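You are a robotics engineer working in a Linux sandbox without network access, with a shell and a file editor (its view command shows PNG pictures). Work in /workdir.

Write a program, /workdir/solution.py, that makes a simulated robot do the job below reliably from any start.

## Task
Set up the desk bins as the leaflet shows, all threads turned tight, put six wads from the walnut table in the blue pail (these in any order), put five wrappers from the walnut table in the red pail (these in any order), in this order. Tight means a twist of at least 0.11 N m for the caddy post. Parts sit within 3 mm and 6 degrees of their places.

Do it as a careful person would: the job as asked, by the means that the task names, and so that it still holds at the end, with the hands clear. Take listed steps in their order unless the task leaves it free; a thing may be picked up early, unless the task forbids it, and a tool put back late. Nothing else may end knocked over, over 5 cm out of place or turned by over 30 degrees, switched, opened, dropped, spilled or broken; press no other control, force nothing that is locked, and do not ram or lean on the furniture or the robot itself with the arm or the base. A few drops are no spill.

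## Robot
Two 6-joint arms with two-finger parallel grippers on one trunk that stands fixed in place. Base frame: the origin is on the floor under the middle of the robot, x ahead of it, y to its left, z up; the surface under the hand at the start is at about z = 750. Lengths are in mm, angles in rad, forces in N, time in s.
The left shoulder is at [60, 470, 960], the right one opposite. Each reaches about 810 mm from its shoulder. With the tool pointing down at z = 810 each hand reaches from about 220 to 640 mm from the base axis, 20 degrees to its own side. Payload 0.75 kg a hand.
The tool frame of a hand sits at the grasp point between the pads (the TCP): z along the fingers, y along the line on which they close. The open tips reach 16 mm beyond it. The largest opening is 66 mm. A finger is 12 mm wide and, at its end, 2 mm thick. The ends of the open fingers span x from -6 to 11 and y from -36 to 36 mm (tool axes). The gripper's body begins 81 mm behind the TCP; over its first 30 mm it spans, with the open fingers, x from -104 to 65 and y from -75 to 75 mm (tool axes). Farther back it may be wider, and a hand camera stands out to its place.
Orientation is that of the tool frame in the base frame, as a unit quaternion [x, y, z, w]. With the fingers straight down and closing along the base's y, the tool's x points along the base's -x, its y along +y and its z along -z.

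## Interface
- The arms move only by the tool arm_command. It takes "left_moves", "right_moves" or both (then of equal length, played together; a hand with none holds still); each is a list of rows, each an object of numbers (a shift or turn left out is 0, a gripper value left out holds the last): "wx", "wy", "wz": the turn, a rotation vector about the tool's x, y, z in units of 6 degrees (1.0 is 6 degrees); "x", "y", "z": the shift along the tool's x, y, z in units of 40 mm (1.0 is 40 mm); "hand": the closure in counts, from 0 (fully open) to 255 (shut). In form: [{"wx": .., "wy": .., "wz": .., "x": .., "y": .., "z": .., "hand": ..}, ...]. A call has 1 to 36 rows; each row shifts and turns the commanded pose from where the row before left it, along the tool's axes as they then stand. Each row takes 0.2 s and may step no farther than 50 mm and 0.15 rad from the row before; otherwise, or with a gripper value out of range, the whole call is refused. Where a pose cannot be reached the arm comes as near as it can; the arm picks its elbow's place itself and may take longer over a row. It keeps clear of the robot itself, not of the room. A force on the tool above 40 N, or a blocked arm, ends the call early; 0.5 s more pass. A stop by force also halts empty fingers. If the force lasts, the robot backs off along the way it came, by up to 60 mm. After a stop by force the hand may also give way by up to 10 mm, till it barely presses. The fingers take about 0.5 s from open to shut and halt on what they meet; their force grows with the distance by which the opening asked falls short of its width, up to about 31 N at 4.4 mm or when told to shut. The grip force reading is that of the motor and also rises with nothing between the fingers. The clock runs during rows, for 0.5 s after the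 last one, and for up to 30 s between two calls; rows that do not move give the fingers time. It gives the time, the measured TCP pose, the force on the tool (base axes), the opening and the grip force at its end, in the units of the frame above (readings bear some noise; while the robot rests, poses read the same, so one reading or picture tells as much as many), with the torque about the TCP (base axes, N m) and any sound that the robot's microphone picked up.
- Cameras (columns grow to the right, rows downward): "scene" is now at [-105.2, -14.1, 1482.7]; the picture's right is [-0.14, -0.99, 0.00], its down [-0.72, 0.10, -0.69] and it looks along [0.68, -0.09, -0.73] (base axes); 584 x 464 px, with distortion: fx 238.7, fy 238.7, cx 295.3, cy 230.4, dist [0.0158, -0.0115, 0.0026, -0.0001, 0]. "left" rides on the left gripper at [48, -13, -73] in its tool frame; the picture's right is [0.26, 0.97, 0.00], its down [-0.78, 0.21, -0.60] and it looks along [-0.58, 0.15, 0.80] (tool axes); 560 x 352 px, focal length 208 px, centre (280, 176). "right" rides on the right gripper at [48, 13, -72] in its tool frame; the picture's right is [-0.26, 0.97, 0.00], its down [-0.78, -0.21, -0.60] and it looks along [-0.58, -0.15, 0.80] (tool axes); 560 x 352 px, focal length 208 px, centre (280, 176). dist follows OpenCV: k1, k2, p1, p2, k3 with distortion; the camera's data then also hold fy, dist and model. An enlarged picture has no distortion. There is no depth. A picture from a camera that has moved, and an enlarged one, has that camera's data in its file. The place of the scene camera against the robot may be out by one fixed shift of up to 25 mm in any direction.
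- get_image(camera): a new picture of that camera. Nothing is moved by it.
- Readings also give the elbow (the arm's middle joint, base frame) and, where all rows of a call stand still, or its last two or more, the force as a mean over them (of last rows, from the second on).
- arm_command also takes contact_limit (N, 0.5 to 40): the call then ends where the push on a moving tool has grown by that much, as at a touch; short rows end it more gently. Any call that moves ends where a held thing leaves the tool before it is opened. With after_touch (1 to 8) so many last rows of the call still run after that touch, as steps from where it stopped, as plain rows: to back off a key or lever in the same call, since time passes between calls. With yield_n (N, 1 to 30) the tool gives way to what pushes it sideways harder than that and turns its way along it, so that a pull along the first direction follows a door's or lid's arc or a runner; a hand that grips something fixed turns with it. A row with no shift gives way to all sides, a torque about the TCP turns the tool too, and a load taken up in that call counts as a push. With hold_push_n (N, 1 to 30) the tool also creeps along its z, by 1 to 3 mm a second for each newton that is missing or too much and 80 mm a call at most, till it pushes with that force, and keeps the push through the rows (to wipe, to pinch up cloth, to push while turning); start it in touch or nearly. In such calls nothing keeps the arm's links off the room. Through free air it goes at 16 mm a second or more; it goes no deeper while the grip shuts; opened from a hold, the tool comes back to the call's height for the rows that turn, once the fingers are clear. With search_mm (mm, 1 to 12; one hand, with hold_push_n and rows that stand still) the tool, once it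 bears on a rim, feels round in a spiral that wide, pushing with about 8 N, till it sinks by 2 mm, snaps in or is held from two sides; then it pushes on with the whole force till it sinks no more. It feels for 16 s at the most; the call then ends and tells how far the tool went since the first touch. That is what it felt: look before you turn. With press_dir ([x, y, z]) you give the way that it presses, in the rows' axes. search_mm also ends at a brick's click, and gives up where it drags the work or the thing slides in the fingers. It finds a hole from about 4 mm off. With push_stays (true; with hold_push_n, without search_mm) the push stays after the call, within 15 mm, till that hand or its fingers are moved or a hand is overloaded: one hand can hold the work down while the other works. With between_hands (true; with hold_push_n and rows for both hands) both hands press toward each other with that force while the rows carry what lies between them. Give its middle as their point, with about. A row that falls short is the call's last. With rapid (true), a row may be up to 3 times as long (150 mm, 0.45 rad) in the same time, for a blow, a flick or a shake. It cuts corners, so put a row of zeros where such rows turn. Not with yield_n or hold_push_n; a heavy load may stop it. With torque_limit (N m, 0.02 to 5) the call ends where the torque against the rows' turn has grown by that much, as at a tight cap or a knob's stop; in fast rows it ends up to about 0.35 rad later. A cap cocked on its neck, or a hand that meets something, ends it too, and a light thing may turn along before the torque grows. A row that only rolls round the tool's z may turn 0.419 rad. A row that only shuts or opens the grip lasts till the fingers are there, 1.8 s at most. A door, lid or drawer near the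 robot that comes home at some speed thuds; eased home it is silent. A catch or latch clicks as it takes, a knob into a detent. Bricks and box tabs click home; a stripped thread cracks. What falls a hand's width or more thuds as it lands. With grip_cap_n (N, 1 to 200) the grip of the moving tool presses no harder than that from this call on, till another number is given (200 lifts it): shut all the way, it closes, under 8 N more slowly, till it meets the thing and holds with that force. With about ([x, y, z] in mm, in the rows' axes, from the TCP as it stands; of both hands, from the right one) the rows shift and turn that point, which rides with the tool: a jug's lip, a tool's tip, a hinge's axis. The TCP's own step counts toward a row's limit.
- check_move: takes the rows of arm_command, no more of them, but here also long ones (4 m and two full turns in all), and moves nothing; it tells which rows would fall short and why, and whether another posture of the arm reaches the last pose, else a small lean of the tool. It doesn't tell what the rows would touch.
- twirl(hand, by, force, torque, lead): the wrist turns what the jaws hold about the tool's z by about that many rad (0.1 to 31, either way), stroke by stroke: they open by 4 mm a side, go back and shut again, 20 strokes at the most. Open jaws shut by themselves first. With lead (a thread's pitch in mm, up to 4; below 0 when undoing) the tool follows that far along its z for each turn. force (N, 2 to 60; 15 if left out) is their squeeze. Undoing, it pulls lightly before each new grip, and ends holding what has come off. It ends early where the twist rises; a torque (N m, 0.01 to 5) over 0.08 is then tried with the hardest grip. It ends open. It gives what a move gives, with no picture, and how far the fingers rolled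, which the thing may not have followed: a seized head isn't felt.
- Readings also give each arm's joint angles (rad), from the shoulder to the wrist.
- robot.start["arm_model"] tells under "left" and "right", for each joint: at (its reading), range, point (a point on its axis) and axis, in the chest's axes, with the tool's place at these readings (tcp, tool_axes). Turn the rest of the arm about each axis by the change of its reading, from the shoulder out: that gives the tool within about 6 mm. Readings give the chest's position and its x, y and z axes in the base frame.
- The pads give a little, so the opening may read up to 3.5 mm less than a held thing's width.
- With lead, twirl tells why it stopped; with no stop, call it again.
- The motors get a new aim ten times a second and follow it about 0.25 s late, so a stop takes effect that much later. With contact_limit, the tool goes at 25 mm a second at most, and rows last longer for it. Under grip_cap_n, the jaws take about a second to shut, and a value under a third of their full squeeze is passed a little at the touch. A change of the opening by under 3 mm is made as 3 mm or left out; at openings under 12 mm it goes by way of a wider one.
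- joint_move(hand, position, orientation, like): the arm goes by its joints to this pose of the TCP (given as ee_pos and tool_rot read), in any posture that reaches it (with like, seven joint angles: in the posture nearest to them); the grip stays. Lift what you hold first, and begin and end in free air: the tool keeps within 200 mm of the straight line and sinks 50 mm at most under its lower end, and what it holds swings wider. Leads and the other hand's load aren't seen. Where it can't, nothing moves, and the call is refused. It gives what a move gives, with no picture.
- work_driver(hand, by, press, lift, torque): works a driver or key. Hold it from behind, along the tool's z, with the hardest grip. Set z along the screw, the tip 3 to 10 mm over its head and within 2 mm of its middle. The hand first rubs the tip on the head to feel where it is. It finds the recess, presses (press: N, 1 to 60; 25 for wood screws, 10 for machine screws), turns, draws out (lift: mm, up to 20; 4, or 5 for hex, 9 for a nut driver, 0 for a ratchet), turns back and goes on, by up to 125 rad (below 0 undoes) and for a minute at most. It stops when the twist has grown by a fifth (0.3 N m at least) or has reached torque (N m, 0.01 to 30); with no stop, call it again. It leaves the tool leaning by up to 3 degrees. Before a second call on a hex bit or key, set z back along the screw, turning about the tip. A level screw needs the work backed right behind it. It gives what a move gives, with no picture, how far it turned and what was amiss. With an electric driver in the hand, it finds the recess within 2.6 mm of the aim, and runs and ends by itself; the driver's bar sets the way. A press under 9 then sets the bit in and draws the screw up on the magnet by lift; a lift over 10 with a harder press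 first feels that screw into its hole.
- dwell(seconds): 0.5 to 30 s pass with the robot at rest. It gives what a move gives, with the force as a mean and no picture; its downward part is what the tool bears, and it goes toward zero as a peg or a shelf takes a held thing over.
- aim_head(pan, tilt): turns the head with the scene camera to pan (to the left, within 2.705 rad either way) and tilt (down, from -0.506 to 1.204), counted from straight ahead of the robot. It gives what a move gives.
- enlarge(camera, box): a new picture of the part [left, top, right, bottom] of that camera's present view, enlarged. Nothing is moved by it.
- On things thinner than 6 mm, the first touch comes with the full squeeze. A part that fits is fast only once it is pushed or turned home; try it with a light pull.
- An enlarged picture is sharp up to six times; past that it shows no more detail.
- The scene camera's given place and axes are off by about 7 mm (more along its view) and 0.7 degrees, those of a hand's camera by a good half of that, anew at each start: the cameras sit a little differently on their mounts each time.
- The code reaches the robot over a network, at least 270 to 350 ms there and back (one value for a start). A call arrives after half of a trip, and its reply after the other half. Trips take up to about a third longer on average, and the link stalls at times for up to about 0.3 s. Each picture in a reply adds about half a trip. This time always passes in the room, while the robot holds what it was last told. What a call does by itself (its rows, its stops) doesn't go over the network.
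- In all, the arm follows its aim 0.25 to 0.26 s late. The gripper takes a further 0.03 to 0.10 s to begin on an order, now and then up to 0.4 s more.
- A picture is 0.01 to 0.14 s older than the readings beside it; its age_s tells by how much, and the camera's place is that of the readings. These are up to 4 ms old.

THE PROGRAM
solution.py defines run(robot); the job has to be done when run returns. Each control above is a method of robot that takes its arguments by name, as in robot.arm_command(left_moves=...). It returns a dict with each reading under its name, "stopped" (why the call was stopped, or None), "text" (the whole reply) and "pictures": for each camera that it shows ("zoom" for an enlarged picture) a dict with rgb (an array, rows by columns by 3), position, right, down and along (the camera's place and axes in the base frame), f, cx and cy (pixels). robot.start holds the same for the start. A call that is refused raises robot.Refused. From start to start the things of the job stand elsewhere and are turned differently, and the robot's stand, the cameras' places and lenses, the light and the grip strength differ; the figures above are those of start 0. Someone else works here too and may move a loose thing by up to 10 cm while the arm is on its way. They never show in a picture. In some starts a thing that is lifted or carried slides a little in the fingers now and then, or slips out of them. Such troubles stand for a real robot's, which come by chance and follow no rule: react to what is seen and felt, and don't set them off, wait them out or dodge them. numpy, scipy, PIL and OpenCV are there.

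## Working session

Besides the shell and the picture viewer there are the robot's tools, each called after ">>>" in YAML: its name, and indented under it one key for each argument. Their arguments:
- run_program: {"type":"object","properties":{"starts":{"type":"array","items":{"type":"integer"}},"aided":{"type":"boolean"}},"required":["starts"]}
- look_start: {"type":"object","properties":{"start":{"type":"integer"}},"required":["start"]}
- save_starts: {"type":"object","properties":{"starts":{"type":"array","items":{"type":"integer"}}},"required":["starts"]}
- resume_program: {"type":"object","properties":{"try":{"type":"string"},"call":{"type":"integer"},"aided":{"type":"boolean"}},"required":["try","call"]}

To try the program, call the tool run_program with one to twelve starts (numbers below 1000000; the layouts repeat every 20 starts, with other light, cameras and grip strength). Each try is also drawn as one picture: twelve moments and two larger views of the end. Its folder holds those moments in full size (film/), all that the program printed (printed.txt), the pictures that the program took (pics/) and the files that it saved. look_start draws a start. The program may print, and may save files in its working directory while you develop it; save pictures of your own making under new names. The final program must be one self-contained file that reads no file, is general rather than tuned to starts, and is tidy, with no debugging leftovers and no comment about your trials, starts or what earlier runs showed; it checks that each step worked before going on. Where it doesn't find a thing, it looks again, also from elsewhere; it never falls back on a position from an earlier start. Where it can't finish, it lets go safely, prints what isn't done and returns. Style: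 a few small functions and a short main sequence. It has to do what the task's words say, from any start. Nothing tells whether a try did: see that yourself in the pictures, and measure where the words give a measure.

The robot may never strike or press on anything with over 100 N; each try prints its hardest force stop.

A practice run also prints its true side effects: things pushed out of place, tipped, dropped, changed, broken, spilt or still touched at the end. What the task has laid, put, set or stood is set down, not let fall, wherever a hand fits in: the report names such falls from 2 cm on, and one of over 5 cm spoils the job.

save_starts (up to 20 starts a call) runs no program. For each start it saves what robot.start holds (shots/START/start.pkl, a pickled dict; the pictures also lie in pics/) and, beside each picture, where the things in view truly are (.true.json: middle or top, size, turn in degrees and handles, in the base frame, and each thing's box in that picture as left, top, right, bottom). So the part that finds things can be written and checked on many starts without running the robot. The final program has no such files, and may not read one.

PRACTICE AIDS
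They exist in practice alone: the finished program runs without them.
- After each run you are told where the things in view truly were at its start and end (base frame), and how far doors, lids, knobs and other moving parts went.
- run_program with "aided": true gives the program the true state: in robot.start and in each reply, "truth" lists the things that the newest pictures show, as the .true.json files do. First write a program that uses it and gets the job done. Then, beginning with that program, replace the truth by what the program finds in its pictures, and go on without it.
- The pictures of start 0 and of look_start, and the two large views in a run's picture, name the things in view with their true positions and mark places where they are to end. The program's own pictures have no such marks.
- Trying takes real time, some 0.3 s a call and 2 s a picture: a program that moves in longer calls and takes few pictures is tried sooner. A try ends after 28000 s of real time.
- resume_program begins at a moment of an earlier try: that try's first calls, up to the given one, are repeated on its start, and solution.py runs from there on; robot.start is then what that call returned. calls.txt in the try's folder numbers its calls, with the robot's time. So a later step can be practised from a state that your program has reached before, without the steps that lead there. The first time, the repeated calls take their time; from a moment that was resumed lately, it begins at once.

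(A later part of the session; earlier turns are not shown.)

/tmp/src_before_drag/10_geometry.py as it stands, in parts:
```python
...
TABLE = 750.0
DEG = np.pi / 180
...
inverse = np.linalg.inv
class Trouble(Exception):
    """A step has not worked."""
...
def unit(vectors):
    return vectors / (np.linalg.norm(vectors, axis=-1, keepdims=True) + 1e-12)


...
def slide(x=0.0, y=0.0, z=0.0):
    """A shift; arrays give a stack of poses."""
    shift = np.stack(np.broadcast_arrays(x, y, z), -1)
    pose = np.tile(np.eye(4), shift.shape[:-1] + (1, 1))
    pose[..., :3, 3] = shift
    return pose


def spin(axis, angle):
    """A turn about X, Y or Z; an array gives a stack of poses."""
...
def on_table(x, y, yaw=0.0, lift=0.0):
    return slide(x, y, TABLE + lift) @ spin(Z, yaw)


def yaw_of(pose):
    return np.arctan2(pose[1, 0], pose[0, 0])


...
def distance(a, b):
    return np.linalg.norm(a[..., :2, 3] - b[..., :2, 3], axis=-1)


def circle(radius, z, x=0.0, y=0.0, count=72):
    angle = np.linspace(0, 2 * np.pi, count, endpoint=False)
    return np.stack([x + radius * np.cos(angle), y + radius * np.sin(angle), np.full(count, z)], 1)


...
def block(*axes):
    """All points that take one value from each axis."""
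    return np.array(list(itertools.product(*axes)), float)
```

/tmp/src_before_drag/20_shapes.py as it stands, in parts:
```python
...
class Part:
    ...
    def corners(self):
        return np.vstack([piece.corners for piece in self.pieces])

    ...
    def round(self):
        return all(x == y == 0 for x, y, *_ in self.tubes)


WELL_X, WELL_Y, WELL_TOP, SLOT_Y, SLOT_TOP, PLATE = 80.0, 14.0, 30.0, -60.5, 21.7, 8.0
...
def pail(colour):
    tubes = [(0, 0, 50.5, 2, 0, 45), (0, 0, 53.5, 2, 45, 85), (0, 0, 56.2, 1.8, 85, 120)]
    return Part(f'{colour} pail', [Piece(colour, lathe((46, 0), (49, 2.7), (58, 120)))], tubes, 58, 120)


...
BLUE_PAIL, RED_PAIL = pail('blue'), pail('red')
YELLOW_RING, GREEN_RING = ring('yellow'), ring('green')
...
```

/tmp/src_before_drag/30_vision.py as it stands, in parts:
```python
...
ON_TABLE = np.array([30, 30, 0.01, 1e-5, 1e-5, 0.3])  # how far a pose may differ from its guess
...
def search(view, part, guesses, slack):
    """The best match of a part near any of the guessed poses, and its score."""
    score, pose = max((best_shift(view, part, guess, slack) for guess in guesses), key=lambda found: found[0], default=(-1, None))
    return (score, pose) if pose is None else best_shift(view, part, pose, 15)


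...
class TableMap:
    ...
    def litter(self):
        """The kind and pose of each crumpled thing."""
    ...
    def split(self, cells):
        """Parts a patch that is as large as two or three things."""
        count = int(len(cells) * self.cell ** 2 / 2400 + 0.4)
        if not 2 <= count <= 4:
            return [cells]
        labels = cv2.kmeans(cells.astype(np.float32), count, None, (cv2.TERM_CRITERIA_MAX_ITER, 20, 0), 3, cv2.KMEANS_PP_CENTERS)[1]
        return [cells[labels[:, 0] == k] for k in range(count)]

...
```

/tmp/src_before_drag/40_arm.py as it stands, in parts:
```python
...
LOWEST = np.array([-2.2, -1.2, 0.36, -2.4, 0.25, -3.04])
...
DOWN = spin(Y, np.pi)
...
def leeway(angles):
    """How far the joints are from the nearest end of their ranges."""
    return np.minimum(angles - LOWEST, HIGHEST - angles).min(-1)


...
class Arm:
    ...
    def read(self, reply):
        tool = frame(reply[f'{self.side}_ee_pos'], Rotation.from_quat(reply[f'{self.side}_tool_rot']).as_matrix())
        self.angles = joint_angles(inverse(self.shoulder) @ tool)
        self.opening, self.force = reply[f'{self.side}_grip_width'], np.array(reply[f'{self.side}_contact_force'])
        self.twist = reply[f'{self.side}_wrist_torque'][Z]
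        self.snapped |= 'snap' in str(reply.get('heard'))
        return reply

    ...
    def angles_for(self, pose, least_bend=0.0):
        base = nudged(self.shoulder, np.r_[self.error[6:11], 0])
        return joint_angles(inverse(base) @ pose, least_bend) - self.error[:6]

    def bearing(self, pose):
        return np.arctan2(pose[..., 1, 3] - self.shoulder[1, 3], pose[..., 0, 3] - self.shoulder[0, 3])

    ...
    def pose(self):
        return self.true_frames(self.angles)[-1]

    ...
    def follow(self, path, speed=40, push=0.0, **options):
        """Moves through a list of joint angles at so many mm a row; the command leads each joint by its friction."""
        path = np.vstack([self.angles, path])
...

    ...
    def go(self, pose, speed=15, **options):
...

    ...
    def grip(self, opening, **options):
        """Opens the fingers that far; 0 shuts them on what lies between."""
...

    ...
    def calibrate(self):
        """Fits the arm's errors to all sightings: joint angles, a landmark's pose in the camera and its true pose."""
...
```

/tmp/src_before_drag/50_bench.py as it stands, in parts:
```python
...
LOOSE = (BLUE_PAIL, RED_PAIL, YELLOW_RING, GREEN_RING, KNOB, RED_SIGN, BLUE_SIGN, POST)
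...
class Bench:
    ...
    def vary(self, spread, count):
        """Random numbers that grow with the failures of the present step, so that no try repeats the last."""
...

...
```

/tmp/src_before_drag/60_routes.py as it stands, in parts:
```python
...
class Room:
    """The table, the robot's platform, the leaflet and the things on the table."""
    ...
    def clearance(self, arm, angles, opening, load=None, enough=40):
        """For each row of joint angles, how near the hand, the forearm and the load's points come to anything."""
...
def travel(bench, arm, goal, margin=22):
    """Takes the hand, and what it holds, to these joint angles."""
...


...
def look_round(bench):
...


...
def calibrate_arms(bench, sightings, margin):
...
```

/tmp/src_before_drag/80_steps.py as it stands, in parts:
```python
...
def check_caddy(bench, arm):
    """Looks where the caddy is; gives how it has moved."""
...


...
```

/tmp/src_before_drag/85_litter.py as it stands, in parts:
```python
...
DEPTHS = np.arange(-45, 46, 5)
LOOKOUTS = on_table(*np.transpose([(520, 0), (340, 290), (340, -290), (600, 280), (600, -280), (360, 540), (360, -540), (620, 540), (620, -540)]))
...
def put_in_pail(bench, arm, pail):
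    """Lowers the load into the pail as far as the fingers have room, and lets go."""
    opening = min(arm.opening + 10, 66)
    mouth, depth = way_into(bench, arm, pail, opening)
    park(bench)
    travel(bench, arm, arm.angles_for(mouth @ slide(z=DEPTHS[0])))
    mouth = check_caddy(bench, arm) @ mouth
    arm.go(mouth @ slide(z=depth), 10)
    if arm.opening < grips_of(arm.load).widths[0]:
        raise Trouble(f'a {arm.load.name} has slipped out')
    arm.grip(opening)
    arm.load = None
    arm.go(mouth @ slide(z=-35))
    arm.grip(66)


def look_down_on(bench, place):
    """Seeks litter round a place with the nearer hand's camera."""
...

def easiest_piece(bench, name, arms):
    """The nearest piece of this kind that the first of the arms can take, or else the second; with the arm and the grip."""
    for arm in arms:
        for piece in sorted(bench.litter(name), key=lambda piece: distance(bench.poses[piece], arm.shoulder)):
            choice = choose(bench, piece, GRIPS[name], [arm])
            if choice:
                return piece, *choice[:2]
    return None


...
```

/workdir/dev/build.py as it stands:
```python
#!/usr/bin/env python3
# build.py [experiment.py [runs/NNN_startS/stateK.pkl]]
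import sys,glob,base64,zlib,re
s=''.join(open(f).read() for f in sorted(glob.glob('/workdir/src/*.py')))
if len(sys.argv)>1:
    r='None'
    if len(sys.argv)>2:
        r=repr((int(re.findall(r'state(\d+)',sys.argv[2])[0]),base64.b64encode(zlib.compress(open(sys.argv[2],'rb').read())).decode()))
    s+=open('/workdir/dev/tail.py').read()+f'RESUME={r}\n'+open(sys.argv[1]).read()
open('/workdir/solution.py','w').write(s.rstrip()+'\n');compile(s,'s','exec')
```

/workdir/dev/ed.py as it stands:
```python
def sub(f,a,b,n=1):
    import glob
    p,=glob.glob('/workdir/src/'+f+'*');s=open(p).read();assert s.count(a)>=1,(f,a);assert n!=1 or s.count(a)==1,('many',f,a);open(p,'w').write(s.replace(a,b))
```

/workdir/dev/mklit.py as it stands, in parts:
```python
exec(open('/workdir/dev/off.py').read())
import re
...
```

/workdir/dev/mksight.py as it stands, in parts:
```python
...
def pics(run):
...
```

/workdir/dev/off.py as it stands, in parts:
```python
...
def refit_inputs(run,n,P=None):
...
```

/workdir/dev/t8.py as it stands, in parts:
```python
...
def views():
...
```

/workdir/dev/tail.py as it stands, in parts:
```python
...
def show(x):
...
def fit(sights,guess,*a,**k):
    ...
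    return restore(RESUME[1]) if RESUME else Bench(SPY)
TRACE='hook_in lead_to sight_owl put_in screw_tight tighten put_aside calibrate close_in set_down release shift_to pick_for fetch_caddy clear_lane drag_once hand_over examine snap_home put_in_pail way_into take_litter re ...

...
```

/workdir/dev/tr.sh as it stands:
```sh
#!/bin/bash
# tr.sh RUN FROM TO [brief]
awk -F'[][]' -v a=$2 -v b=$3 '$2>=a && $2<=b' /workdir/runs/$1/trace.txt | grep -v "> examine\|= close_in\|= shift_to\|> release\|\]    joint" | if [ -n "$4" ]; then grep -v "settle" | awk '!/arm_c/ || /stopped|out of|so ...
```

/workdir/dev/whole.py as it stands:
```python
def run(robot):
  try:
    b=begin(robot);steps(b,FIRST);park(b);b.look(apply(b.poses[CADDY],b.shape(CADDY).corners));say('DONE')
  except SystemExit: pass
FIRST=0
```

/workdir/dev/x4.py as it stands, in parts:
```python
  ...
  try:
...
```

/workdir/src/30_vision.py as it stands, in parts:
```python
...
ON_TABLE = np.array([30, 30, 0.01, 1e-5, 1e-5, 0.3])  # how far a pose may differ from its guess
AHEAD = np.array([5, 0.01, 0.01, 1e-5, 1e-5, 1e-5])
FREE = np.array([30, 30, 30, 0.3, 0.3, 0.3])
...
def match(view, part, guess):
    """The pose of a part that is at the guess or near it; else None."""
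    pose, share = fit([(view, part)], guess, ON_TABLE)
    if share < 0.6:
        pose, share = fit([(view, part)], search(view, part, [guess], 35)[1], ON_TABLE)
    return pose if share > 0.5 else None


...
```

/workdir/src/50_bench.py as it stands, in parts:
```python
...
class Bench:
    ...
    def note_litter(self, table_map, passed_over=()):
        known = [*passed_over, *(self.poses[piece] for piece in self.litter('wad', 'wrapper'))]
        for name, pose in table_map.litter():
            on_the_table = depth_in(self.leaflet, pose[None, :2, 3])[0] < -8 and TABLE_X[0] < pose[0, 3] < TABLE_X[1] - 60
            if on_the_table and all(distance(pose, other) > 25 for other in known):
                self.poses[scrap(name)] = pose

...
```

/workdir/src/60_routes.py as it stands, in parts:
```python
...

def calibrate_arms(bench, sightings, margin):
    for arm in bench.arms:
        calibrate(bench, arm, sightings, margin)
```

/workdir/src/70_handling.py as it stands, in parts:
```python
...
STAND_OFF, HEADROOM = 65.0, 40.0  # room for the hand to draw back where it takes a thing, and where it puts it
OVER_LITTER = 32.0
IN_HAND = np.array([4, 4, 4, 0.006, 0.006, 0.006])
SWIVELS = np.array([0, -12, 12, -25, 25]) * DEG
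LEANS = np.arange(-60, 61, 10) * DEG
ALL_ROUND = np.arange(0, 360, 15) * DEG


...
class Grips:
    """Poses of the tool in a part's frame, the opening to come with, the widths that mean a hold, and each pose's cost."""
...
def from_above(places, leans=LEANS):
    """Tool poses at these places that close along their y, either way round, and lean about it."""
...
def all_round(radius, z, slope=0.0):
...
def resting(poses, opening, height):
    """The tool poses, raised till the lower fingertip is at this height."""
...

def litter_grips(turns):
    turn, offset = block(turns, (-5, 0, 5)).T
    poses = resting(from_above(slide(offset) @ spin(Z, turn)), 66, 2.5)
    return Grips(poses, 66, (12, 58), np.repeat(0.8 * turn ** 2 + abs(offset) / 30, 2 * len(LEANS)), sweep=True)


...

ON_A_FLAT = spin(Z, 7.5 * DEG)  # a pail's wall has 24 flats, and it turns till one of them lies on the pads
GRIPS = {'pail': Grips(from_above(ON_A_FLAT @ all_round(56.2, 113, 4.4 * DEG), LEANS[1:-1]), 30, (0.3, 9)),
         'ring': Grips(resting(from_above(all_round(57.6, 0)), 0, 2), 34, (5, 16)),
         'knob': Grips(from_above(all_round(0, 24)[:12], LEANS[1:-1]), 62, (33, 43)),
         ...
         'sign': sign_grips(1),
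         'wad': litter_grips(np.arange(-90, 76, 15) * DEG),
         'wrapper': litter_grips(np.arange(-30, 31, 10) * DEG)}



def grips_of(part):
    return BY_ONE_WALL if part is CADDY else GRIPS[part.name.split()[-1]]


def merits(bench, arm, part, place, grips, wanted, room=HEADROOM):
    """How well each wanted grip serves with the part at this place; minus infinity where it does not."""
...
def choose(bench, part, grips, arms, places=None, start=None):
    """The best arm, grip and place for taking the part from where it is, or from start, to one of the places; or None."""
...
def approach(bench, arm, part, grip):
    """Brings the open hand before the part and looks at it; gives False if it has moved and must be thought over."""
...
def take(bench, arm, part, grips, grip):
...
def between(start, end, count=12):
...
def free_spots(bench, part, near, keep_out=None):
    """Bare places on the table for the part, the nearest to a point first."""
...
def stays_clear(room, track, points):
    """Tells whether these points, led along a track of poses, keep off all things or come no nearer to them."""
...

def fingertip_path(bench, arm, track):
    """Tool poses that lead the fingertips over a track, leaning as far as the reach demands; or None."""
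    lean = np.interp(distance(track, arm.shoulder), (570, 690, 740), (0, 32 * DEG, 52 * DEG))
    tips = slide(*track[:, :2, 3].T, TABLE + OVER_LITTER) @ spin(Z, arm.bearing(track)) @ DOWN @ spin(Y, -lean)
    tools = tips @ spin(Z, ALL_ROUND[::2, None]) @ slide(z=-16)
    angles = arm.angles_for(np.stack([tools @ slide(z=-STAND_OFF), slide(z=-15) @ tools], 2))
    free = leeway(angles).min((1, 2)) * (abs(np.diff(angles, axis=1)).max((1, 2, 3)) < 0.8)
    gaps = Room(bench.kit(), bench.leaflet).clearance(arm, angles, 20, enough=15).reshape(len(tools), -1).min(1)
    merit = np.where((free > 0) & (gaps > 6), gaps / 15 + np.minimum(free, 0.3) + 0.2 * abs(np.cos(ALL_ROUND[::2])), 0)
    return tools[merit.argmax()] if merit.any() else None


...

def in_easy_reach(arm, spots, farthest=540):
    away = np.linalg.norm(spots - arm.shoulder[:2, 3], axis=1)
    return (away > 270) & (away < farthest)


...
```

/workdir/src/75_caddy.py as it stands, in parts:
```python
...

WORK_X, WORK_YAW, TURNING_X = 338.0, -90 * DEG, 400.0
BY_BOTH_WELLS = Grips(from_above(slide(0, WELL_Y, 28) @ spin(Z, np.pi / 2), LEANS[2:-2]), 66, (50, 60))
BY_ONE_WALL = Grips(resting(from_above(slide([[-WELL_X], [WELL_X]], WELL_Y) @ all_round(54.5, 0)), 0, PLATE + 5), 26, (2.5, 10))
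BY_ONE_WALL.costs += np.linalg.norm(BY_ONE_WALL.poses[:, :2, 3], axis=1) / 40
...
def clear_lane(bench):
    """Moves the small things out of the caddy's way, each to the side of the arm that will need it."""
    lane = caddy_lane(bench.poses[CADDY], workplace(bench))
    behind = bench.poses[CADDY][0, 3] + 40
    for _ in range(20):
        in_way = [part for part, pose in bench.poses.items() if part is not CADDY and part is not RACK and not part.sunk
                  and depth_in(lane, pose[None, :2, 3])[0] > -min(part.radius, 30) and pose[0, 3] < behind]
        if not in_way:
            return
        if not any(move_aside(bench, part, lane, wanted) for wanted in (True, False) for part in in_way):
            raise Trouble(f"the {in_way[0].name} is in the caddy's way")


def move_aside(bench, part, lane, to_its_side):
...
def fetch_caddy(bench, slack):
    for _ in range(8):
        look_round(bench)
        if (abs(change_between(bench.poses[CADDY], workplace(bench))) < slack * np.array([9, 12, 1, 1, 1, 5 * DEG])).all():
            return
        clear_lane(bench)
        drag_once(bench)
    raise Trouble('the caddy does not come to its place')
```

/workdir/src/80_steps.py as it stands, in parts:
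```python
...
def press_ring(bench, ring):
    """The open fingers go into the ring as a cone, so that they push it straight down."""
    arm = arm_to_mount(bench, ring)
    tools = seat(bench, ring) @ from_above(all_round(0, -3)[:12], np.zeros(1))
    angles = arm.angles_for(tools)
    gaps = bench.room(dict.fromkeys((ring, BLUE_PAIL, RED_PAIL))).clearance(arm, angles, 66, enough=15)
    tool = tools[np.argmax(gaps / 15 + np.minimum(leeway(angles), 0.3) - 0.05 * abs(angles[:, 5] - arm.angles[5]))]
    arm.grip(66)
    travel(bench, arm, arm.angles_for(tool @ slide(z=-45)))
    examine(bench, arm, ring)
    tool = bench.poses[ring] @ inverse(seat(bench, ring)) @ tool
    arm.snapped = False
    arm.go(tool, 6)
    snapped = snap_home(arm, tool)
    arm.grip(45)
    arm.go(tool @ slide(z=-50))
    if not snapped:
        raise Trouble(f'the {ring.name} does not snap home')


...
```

```bash
cd /workdir && dev/tr.sh 062_start57 888 910 | grep -v "fit caddy"; W=600 dev/pic.py 062_start57:890,904 2
```

```text
[888] ## known ['<[663.1 131.3 750. ] y69.2 t0.0>']
[888] > draw_along left wrapper a(6, 4, 4)
[889] arm_c l n=16 p=[628.8 142.2 851.1] F=[-5.5 2.5 0.5] w=65.5 T=0.0 t=1531.3
[890] = examine left wrapper -> True 0.0s
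[891] arm_c l n=1 p=[629.9 141.4 851. ] F=[-5.9 2.8 0.4] w=17.5 T=-0.02 t=1534.2
[892] arm_c l n=5 p=[663.5 128.4 793.3] F=[-6.9 3.3 1.1] w=17.5 T=0.01 t=1536.0
[893] arm_c l n=4 {'contact_limit': 8} p=[665.4 127.6 776. ] F=[ 4.3 -2.3 -1.1] w=17.5 T=0.0 t=1538.1 stopped in row 4 (left hand): the force on the tool changed by as much as was asked
[894] arm_c l n=12 p=[550.7 182.1 771.5] F=[ 4.4 -2.3 -1.7] w=17.5 T=-0.01 t=1541.3
[895] arm_c l n=3 p=[549.5 183.1 801.9] F=[ 0.3 -0.4 -3.8] w=17.5 T=-0.02 t=1542.7
[895] ## drawn True <[549.2 180.4 750. ] y69.2 t0.0> 0.07920378900000002
[896] arm_c l n=16 p=[ 281.2 516.7 1082.2] F=[ 2.7 -0.5 0.3] w=17.5 T=0.01 t=1546.8
[901] ## known ['<[666.8 129.6 750. ] y70.5 t0.0>']
[901] > draw_along left wrapper a(6, 4, 4)
[902] arm_c l n=1 p=[ 279.4 519.7 1077.8] F=[0.6 0.5 1.1] w=66.0 T=0.01 t=1551.5
[903] arm_c l n=16 p=[630.5 140.5 849.2] F=[-5. 2.8 1. ] w=66.0 T=0.01 t=1555.6
[904] = examine left wrapper -> True 0.0s
[905] arm_c l n=1 p=[633.5 139.6 850.8] F=[-2.2 1.1 1.6] w=18.0 T=0.01 t=1558.8
[906] arm_c l n=5 p=[666.9 122.7 794. ] F=[-6.8 5.1 1.6] w=18.0 T=-0.04 t=1560.7
[907] arm_c l n=5 {'contact_limit': 8} p=[668.8 121.7 778.8] F=[-0.9 0.8 3.1] w=18.0 T=0.02 t=1562.9 stopped in row 5 (left hand): the force on the tool changed by as much as was asked
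[908] arm_c l n=12 p=[547.1 184.7 776.3] F=[ 6.6 -4.1 -3.3] w=18.0 T=0.01 t=1566.2
[909] arm_c l n=3 p=[545.9 187.4 808.4] F=[ 1.1 -0.7 -2.9] w=18.0 T=0.01 t=1567.7
[909] ## drawn True <[549.5 180.2 750. ] y70.5 t0.0> 0.07882185200000014
[910] arm_c l n=15 p=[ 284.2 523.4 1084. ] F=[ 1.8 -0.3 1.3] w=18.0 T=0.0 t=1571.5
```

View /tmp/m.png

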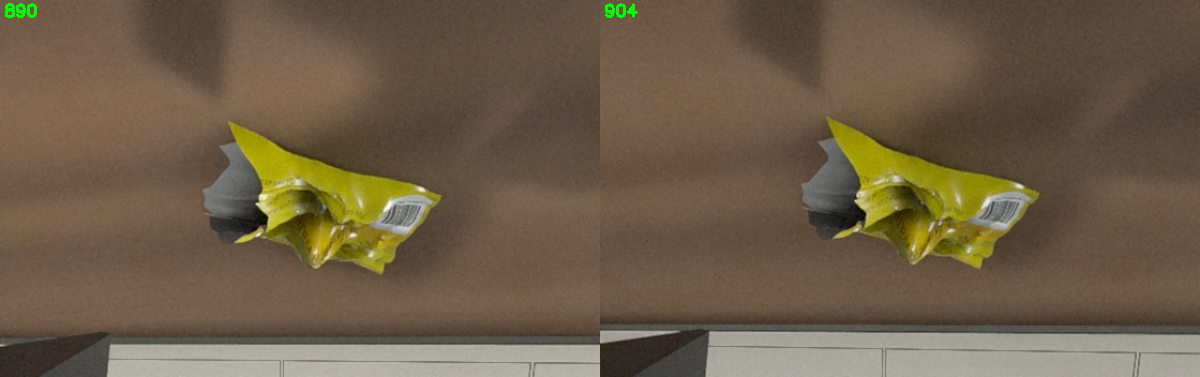

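```bash
cd /workdir && cat > /tmp/e.py <<'E'
exec(open('dev/ed.py').read())
s=open('src/70_handling.py').read()
a=s.index('def fingertip_path(');b=s.index('def in_easy_reach(')
s=s[:a]+'''def raking_poses(bench, arm, track):
    """Tool poses that lead both fingertips abreast along a track, leaning as far as the reach demands; or None."""
    lean = np.interp(distance(track, arm.shoulder), (570, 690, 740), (0, 32 * DEG, 52 * DEG))
    tips = slide(*track[:, :2, 3].T, TABLE + 2) @ spin(Z, arm.bearing(track)) @ DOWN @ spin(Y, -lean)
    tools = tips @ spin(Z, ALL_ROUND[:, None]) @ slide(z=-16)
    angles = arm.angles_for(np.stack([tools, slide(z=OVER_LITTER) @ tools @ slide(z=-35)], 2))
    free = leeway(angles).min((1, 2)) * (abs(np.diff(angles, axis=1)).max((1, 2, 3)) < 0.8)
    gaps = Room(bench.kit(), bench.leaflet).clearance(arm, angles, RAKE, enough=10).reshape(len(tools), -1).min(1)
    askew = abs(tools[:, 0, :3, Y] @ unit((track[-1] - track[0])[:3, 3])) + 2 * abs(tools[:, 0, Z, Y])
    merit = np.where((free > 0) & (gaps > 4) & (askew < 0.7), 1 + gaps / 20 + np.minimum(free, 0.3) - askew, 0)
    return tools[merit.argmax()] if merit.any() else None


def rake(bench, arm, piece, tools):
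    """Sets the fingertips down behind a piece of litter and draws it along with them."""
    start, above = bench.poses[piece], slide(z=OVER_LITTER)
    if approach(bench, arm, piece, inverse(start) @ above @ tools[0] @ slide(z=STAND_OFF - 35)):
        tools = slide(*(bench.poses[piece] - start)[:2, 3]) @ tools
        arm.grip(RAKE)
        arm.go(above @ tools[0])
        arm.go(tools[0], 8, contact_limit=15)
        arm.follow(arm.angles_for(tools[1:], LOWEST[2]), 12, push=1)
        arm.go(above @ tools[-1])
        bench.poses[piece] = slide(*(tools[-1] - tools[0])[:2, 3]) @ start


def rake_to(bench, piece, spots, suits):
    """Rakes a piece of litter that the fingers cannot take to the first of the spots that suits; gives False if there is none."""
    start, kit = bench.poses[piece], Room(bench.kit(), bench.leaflet)
    tracks = (between(start, on_table(*spot, yaw_of(start)), 6) for spot in spots[::3])
    clear = (track for track in tracks if stays_clear(kit, track, circle(piece.radius, 10, count=12)))
    for track in itertools.islice(clear, 30):
        back = unit((track[0] - track[-1])[:3, 3])
        behind = slide(*back * (np.linalg.norm(back @ start[:3, :3] * piece.corners.max(0)) + 5 + bench.vary(2, 1))) @ track
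        for arm in sorted(bench.arms, key=lambda arm: distance(arm.shoulder, start)):
            tools = raking_poses(bench, arm, behind)
            if tools is not None and suits(track[-1]):
                rake(bench, arm, piece, tools)
                return True
    return False


'''+s[b:]
s=s.replace('\n\n\n\ndef grips_of','\n\n\ndef grips_of')
open('src/70_handling.py','w').write(s)
sub('70','OVER_LITTER = 32.0\n','OVER_LITTER, RAKE = 30.0, 18.0  # a height that clears the litter, and the opening for raking it\n')
E
python3 /tmp/e.py; sed -i "s/TRACE+=.*/TRACE+=['rake']/; s/draw_to/rake_to/" dev/x4.py; python3 dev/build.py dev/x4.py runs/059_start57/state882.pkl
```

```text
(no output)
```

>>> resume_program:
  try: "059_start57"
  call: 882
  aided: true

```text
start 57: the program ran to its end; ended at 1550 s after 19 calls; force stops 0; side effects: none; picture: runs/063_start57/film.png
truly, at the start (base frame, mm): bin caddy middle [499.0, 137.0, 765.0], turned -75.0 degrees; blue pail middle [595.0, 380.0, 810.0], turned -86.0 degrees; blue sign middle [477.0, -309.0, 779.0], turned -101.0 degrees; red pail middle [595.0, -105.0, 810.0], turned -90.0 degrees; red sign middle [442.0, -302.0, 779.0], turned -101.0 degrees; caddy post middle [511.0, -315.0, 834.0], turned 79.0 degrees; carrying knob middle [439.0, 532.0, 767.0], turned 95.0 degrees; yellow pail ring middle [553.0, 655.0, 758.0], turned 162.0 degrees; green pail ring middle [620.0, -258.0, 758.0], turned -91.0 degrees; wad middle [735.0, 432.0, 761.0], turned -47.0 degrees; wad middle [477.0, -402.0, 763.0], turned -172.0 degrees; wad middle [422.0, -160.0, 762.0], turned 4.0 degrees; wad middle [376.0, -280.0, 763.0], turned 178.0 degrees; wad middle [559.0, 518.0, 762.0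], turned 61.0 degrees; wad middle [360.0, 429.0, 763.0], turned -124.0 degrees; wrapper middle [442.0, 410.0, 760.0], turned -102.0 degrees
truly, at the end (base frame, mm): bin caddy middle [341.0, -11.0, 765.0], turned -90.0 degrees; blue pail middle [356.0, 68.0, 818.0], turned -90.0 degrees; blue sign middle [280.0, 68.0, 779.0], turned -91.0 degrees; red pail middle [355.0, -93.0, 818.0], turned -88.0 degrees; red sign middle [280.0, -90.0, 779.0], turned -91.0 degrees; caddy post middle [355.0, -11.0, 842.0], turned -1.0 degrees; carrying knob middle [355.0, -11.0, 923.0], turned -25.0 degrees; yellow pail ring middle [356.0, 68.0, 874.0], turned 40.0 degrees; green pail ring middle [355.0, -93.0, 874.0], turned -65.0 degrees; wad middle [375.0, 98.0, 780.0], turned -36.0 degrees; wad middle [370.0, 36.0, 778.0], turned -146.0 degrees; wad middle [390.0, 64.0, 783.0], turned 114.0 degrees; wad middle [354.0, 84.0, 798.0], turned -34.0 degrees; wrapper middle [346.0, -105.0, 772.0], turned -29.0 degrees; red pail top [355.0, -93.0, 762.0], turned -88.0 degrees; wrapper middle [391.0, -102.0, 779.0], turned 82.0 degrees
[888] known ['<[663.1 131.3 750. ] y69.2 t0.0>']
[895] drawn True <[549.6 180.2 750. ] y69.2 t0.0> 0.08112083399999992
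[901] known ['<[529.3 193.5 750. ] y67.3 t0.0>']
[901] takeable
[901] DONE
```

```bash
cd /workdir && cat > /tmp/e.py <<'E'
exec(open('dev/ed.py').read())
# ---- raking moves to the litter module
s=open('src/70_handling.py').read()
a=s.index('def raking_poses(');b=s.index('def in_easy_reach(')
s=s[:a]+s[b:]
open('src/70_handling.py','w').write(s)
sub('70','OVER_LITTER, RAKE = 30.0, 18.0  # a height that clears the litter, and the opening for raking it\n','')
open('src/72_raking.py','w').write('''# ---------------------------------------------------------------- raking litter that the fingers cannot take

RAKE_OPENING, RAKE_LIFT = 18.0, slide(z=30)


def raking_poses(bench, arm, track):
    """Tool poses that lead both fingertips abreast along a track, leaning as far as the reach demands; or None."""
    lean = np.interp(distance(track, arm.shoulder), (570, 690, 740), (0, 32 * DEG, 52 * DEG))
    tips = slide(*track[:, :2, 3].T, TABLE + 2) @ spin(Z, arm.bearing(track)) @ DOWN @ spin(Y, -lean)
    tools = tips @ spin(Z, ALL_ROUND[:, None]) @ slide(z=-16)
    angles = arm.angles_for(np.stack([tools, RAKE_LIFT @ tools @ slide(z=-35)], 2))
    free = leeway(angles).min((1, 2)) * (abs(np.diff(angles, axis=1)).max((1, 2, 3)) < 0.8)
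    gaps = Room(bench.kit(), bench.leaflet).clearance(arm, angles, RAKE_OPENING, enough=10).reshape(len(tools), -1).min(1)
    askew = abs(tools[:, 0, :3, Y] @ unit((track[-1] - track[0])[:3, 3])) + 2 * abs(tools[:, 0, Z, Y])
    merit = np.where((free > 0) & (gaps > 4) & (askew < 0.7), 1 + gaps / 20 + np.minimum(free, 0.3) - askew, 0)
    return tools[merit.argmax()] if merit.any() else None


def rake(bench, arm, piece, tools):
    """Sets the fingertips down behind a piece of litter and draws it along with them."""
    start = bench.poses[piece]
    if approach(bench, arm, piece, inverse(start) @ RAKE_LIFT @ tools[0] @ slide(z=STAND_OFF - 35)):
        tools = slide(*(bench.poses[piece] - start)[:2, 3]) @ tools
        arm.grip(RAKE_OPENING)
        arm.go(RAKE_LIFT @ tools[0])
        arm.go(tools[0], 8, contact_limit=15)
        arm.follow(arm.angles_for(tools[1:], LOWEST[2]), 12, push=1)
        arm.go(RAKE_LIFT @ tools[-1])
        look_round(bench)


def rake_free(bench, piece):
    """Rakes a piece of litter to the nearest spot where it can be taken; gives False if there is no way."""
    start, kit = bench.poses[piece], Room(bench.kit(), bench.leaflet)
    spots = free_spots(bench, piece, start[:2, 3] + bench.vary(15, 2))
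    spots = spots[in_easy_reach(bench.left, spots, 560) | in_easy_reach(bench.right, spots, 560)]
    tracks = (between(start, on_table(*spot, yaw_of(start)), 6) for spot in spots[::3])
    clear = (track for track in tracks if stays_clear(kit, track, circle(piece.radius, 10, count=12)))
    for track in itertools.islice(clear, 40):
        back = unit((track[0] - track[-1])[:3, 3])
        behind = slide(*back * (np.linalg.norm(back @ start[:3, :3] * piece.corners.max(0)) + 5)) @ track
        for arm in sorted(bench.arms, key=lambda arm: distance(arm.shoulder, start)):
            tools = raking_poses(bench, arm, behind)
            if tools is not None and choose(bench, piece, grips_of(piece), bench.arms, start=track[-1]):
                rake(bench, arm, piece, tools)
                return True
    return False


''')
sub('75','''        if not any(move_aside(bench, part, lane, wanted) for wanted in (True, False) for part in in_way):
''','''        if not (any(move_aside(bench, part, lane, wanted) for wanted in (True, False) for part in in_way)
                or any(rake_free(bench, part) for part in in_way if part not in LOOSE)):
''')
# ---- grips
sub('70','''def litter_grips(turns):
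    turn, offset = block(turns, (-5, 0, 5)).T
    poses = resting(from_above(slide(offset) @ spin(Z, turn)), 66, 2.5)
    return Grips(poses, 66, (12, 58), np.repeat(0.8 * turn ** 2 + abs(offset) / 30, 2 * len(LEANS)), sweep=True)
''','''def litter_grips(turns, leans):
    turn, offset = block(turns, (-5, 0, 5)).T
    poses = resting(from_above(slide(offset) @ spin(Z, turn), leans), 66, 2.5)
    return Grips(poses, 66, (12, 58), np.repeat(0.8 * turn ** 2 + abs(offset) / 30, 2 * len(leans)), sweep=True)
''')
sub('70','''ON_A_FLAT = spin(Z, 7.5 * DEG)  # a pail's wall has 24 flats, and it turns till one of them lies on the pads
GRIPS = {'pail': Grips(from_above(ON_A_FLAT @ all_round(56.2, 113, 4.4 * DEG), LEANS[1:-1]), 30, (0.3, 9)),
         'ring': Grips(resting(from_above(all_round(57.6, 0)), 0, 2), 34, (5, 16)),''','''GRIPS = {'pail': Grips(from_above(all_round(56.2, 113, 4.4 * DEG), LEANS[1:-1]) @ MID_PAD, 30, (0.3, 9)),
         'ring': Grips(resting(from_above(all_round(57.6, 0)) @ MID_PAD, 0, 2), 34, (5, 16)),''')
sub('70','''         'wad': litter_grips(np.arange(-90, 76, 15) * DEG),
         'wrapper': litter_grips(np.arange(-30, 31, 10) * DEG)}
''','''         'wad': litter_grips(np.arange(-90, 76, 15) * DEG, LEANS),
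         'wrapper': litter_grips(ACROSS, UPRIGHT)}
ASLANT = litter_grips(ACROSS, LEANS)  # a last resort, as leaning fingers have a poor hold of a wrapper
''')
sub('70','''LEANS = np.arange(-60, 61, 10) * DEG
ALL_ROUND = np.arange(0, 360, 15) * DEG
''','''LEANS, UPRIGHT = np.arange(-60, 61, 10) * DEG, np.zeros(1)
ALL_ROUND, ACROSS = np.arange(0, 360, 15) * DEG, np.arange(-30, 31, 10) * DEG
MID_PAD = slide(x=-2.3)  # a curved wall turns in the fingers unless it meets the pads in their middle
''')
sub('80','from_above(all_round(0, -3)[:12], np.zeros(1))','from_above(all_round(0, -3)[:12], UPRIGHT)')
sub('75','@ all_round(54.5, 0)), 0, PLATE + 5)','@ all_round(54.5, 0)) @ MID_PAD, 0, PLATE + 5)')
# ---- frame
sub('60','''def calibrate_arms(bench, sightings, margin):
    for arm in bench.arms:
        calibrate(bench, arm, sightings, margin)
''','''def calibrate_arms(bench, sightings, margin):
    """Calibrates both arms; what they then share of an offset is the scene camera's, and is taken out of all that is known."""
    for arm in bench.arms:
        calibrate(bench, arm, sightings, margin)
    offset = (bench.left.error[6:8] + bench.right.error[6:8]) / 2
    back = slide(*-offset)
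    bench.wide.pose, bench.leaflet = back @ bench.wide.pose, bench.leaflet - offset
    bench.poses = {part: back @ pose for part, pose in bench.poses.items()}
    for arm in bench.arms:
        arm.error[6:8] -= offset
        arm.sightings = [(angles, seen, back @ true) for angles, seen, true in arm.sightings]
''')
sub('75','338.0, -90','346.0, -90')
sub('75','np.array([9, 12, 1,','np.array([7, 12, 1,')
# ---- match
sub('30',"AHEAD = np.array(","STANDING = np.array([30, 30, 3, 1e-5, 1e-5, 0.3])\nAHEAD = np.array(")
sub('30',"search(view, part, [guess], 35)[1], ON_TABLE)","search(view, part, [guess], 35)[1], STANDING)")
# ---- litter
s=open('src/85_litter.py').read()
a=s.index('def easiest_piece(')
s=s[:a]+'''def take_nearest(bench, name, grips, arms):
    """Goes for the nearest piece of this kind that the first of the arms can take, or else the second; gives False if there is none."""
    for arm in arms:
        for piece in sorted(bench.litter(name), key=lambda piece: distance(bench.poses[piece], arm.shoulder)):
            choice = choose(bench, piece, grips, [arm])
            if choice:
                take(bench, arm, piece, grips, choice[1])
                return True
    return False


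def tackle(bench, name, pail):
    """Takes a known piece of this kind, or rakes one to where it can be taken; gives False if there is none."""
    arms = bench.arms if pail is BLUE_PAIL else bench.arms[::-1]
    return (take_nearest(bench, name, GRIPS[name], arms)
            or bench.failures % 3 < 2 and any(rake_free(bench, piece) for piece in bench.litter(name))
            or take_nearest(bench, name, ASLANT, arms))


def seek(bench, name, pail, lookouts):
    """Looks for a piece to tackle: with the scene camera, and then with the hands' cameras from the lookouts."""
    look_round(bench)
    for lookout in lookouts:
        if tackle(bench, name, pail):
            return True
        look_down_on(bench, lookout)
    return tackle(bench, name, pail)


def loaded_arm(bench):
    return next((arm for arm in bench.arms if arm.load), None)


def bin_piece(bench, name, pail):
    for _ in range(5):
        if loaded_arm(bench):
            return put_in_pail(bench, loaded_arm(bench), pail)
        if not (tackle(bench, name, pail) or seek(bench, name, pail, LOOKOUTS)):
            raise Trouble(f'no further {name} is to be had')
    raise Trouble(f'the {name} could not be taken')


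def bin_strays(bench, name, pail):
    """Looks the table over, also behind the bins, for pieces of this kind that have not stayed in the pail."""
    for _ in range(8):
        if loaded_arm(bench):
            put_in_pail(bench, loaded_arm(bench), pail)
        elif not seek(bench, name, pail, LOOKOUTS[:1]):
            return
    raise Trouble(f'a {name} is still on the table')


'''
open('src/85_litter.py','w').write(s)
sub('85','''    travel(bench, arm, arm.angles_for(mouth @ slide(z=DEPTHS[0])))
    mouth = check_caddy(bench, arm) @ mouth
    arm.go(mouth @ slide(z=depth), 10)
    if arm.opening < grips_of(arm.load).widths[0]:
        raise Trouble(f'a {arm.load.name} has slipped out')
    arm.grip(opening)
    arm.load = None
''','''    try:
        travel(bench, arm, arm.angles_for(mouth @ slide(z=DEPTHS[0])))
        mouth = check_caddy(bench, arm) @ mouth
        arm.go(mouth @ slide(z=depth), 10)
    except Trouble:
        if arm.load or distance(arm.pose, mouth) > 60:  # what slips out over the pail falls into it
            raise
    arm.grip(opening)
    arm.load = None
''')
sub('50','''        known = [*passed_over, *(self.poses[piece] for piece in self.litter('wad', 'wrapper'))]
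''','''        known = [*passed_over, *(self.poses[piece] for piece in self.litter('wad', 'wrapper'))]
''')
sub('50','distance(pose, other) > 25 for other in known','distance(pose, other) > 38 for other in known')
E
python3 /tmp/e.py; sed -i "s/put_in_pail way_into take_litter recover/put_in_pail way_into rake seek recover/" dev/tail.py
grep -n "def in_easy_reach" -B12 src/70_handling.py | head -30
cat > /tmp/a.py <<'E'
exec(open('/workdir/dev/off.py').read())
run='059_start61';P=pics(run)
import re
for l in open(f'runs/{run}/trace.txt'):
    if 'fit' in l and 'ring' in l and 'share 0.[0-5]' and float(l.split()[-1])<0.6:
        n=int(l[1:l.index(']')]);views,guess,a,k=refit_inputs(run,n,P)
        if len(views)>1 or views[0].pose[2,3]>1400: continue
        part=YELLOW_RING if 'yellow' in l else GREEN_RING
        p,s=fit([(views[0],part)],guess,STANDING);print(n,l.split()[-1],show(p),round(s,2))
E
python3 /tmp/a.py | head
```

```text
273-                    set_down(bench, arm, place)
274-                return True
275-            refused.append(spot)
276-    return False
277-
278-
279-def stays_clear(room, track, points):
280-    """Tells whether these points, led along a track of poses, keep off all things or come no nearer to them."""
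281-    gaps = room.gaps(apply(track, points), table=0).min(1)
282-    return gaps.min() > min(gaps[0] - 2, 8)
283-
284-
285:def in_easy_reach(arm, spots, farthest=540):
804 0.45 <[358.03  83.89 868.17] y-91.1 t0.0> 0.85
804 0.45 <[358.03  83.89 868.17] y-91.1 t0.0> 0.85
814 0.40 <[358.15  83.6  868.31] y-91.1 t0.0> 0.87
814 0.40 <[358.15  83.6  868.31] y-91.1 t0.0> 0.87
824 0.44 <[357.84  83.64 868.27] y-91.1 t0.0> 0.89
824 0.44 <[357.84  83.64 868.27] y-91.1 t0.0> 0.89
834 0.40 <[369.6   80.4  859.43] y-91.1 t0.0> 0.2
834 0.11 <[369.6   80.4  859.43] y-91.1 t0.0> 0.2
844 0.42 <[357.99  83.68 868.24] y-91.1 t0.0> 0.86
844 0.40 <[357.99  83.68 868.24] y-91.1 t0.0> 0.86
```

```bash
cd /workdir && cat > /tmp/e.py <<'E'
exec(open('dev/ed.py').read())
sub('30','''        pose, share = fit([(view, part)], search(view, part, [guess], 35)[1], STANDING)
''','''        fits = [fit([(view, part)], start, STANDING) for start in (guess, search(view, part, [guess], 35)[1])]
        pose, share = max(fits, key=lambda found: found[1])
''')
sub('85','''        if arm.load or distance(arm.pose, mouth) > 60:  # what slips out over the pail falls into it
            raise
''','''        if arm.load or distance(arm.pose, mouth) > 60:
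            raise
        return  # what slips out over the pail falls into it
''')
E
python3 /tmp/e.py; python3 dev/build.py dev/whole.py
```

```text
(no output)
```

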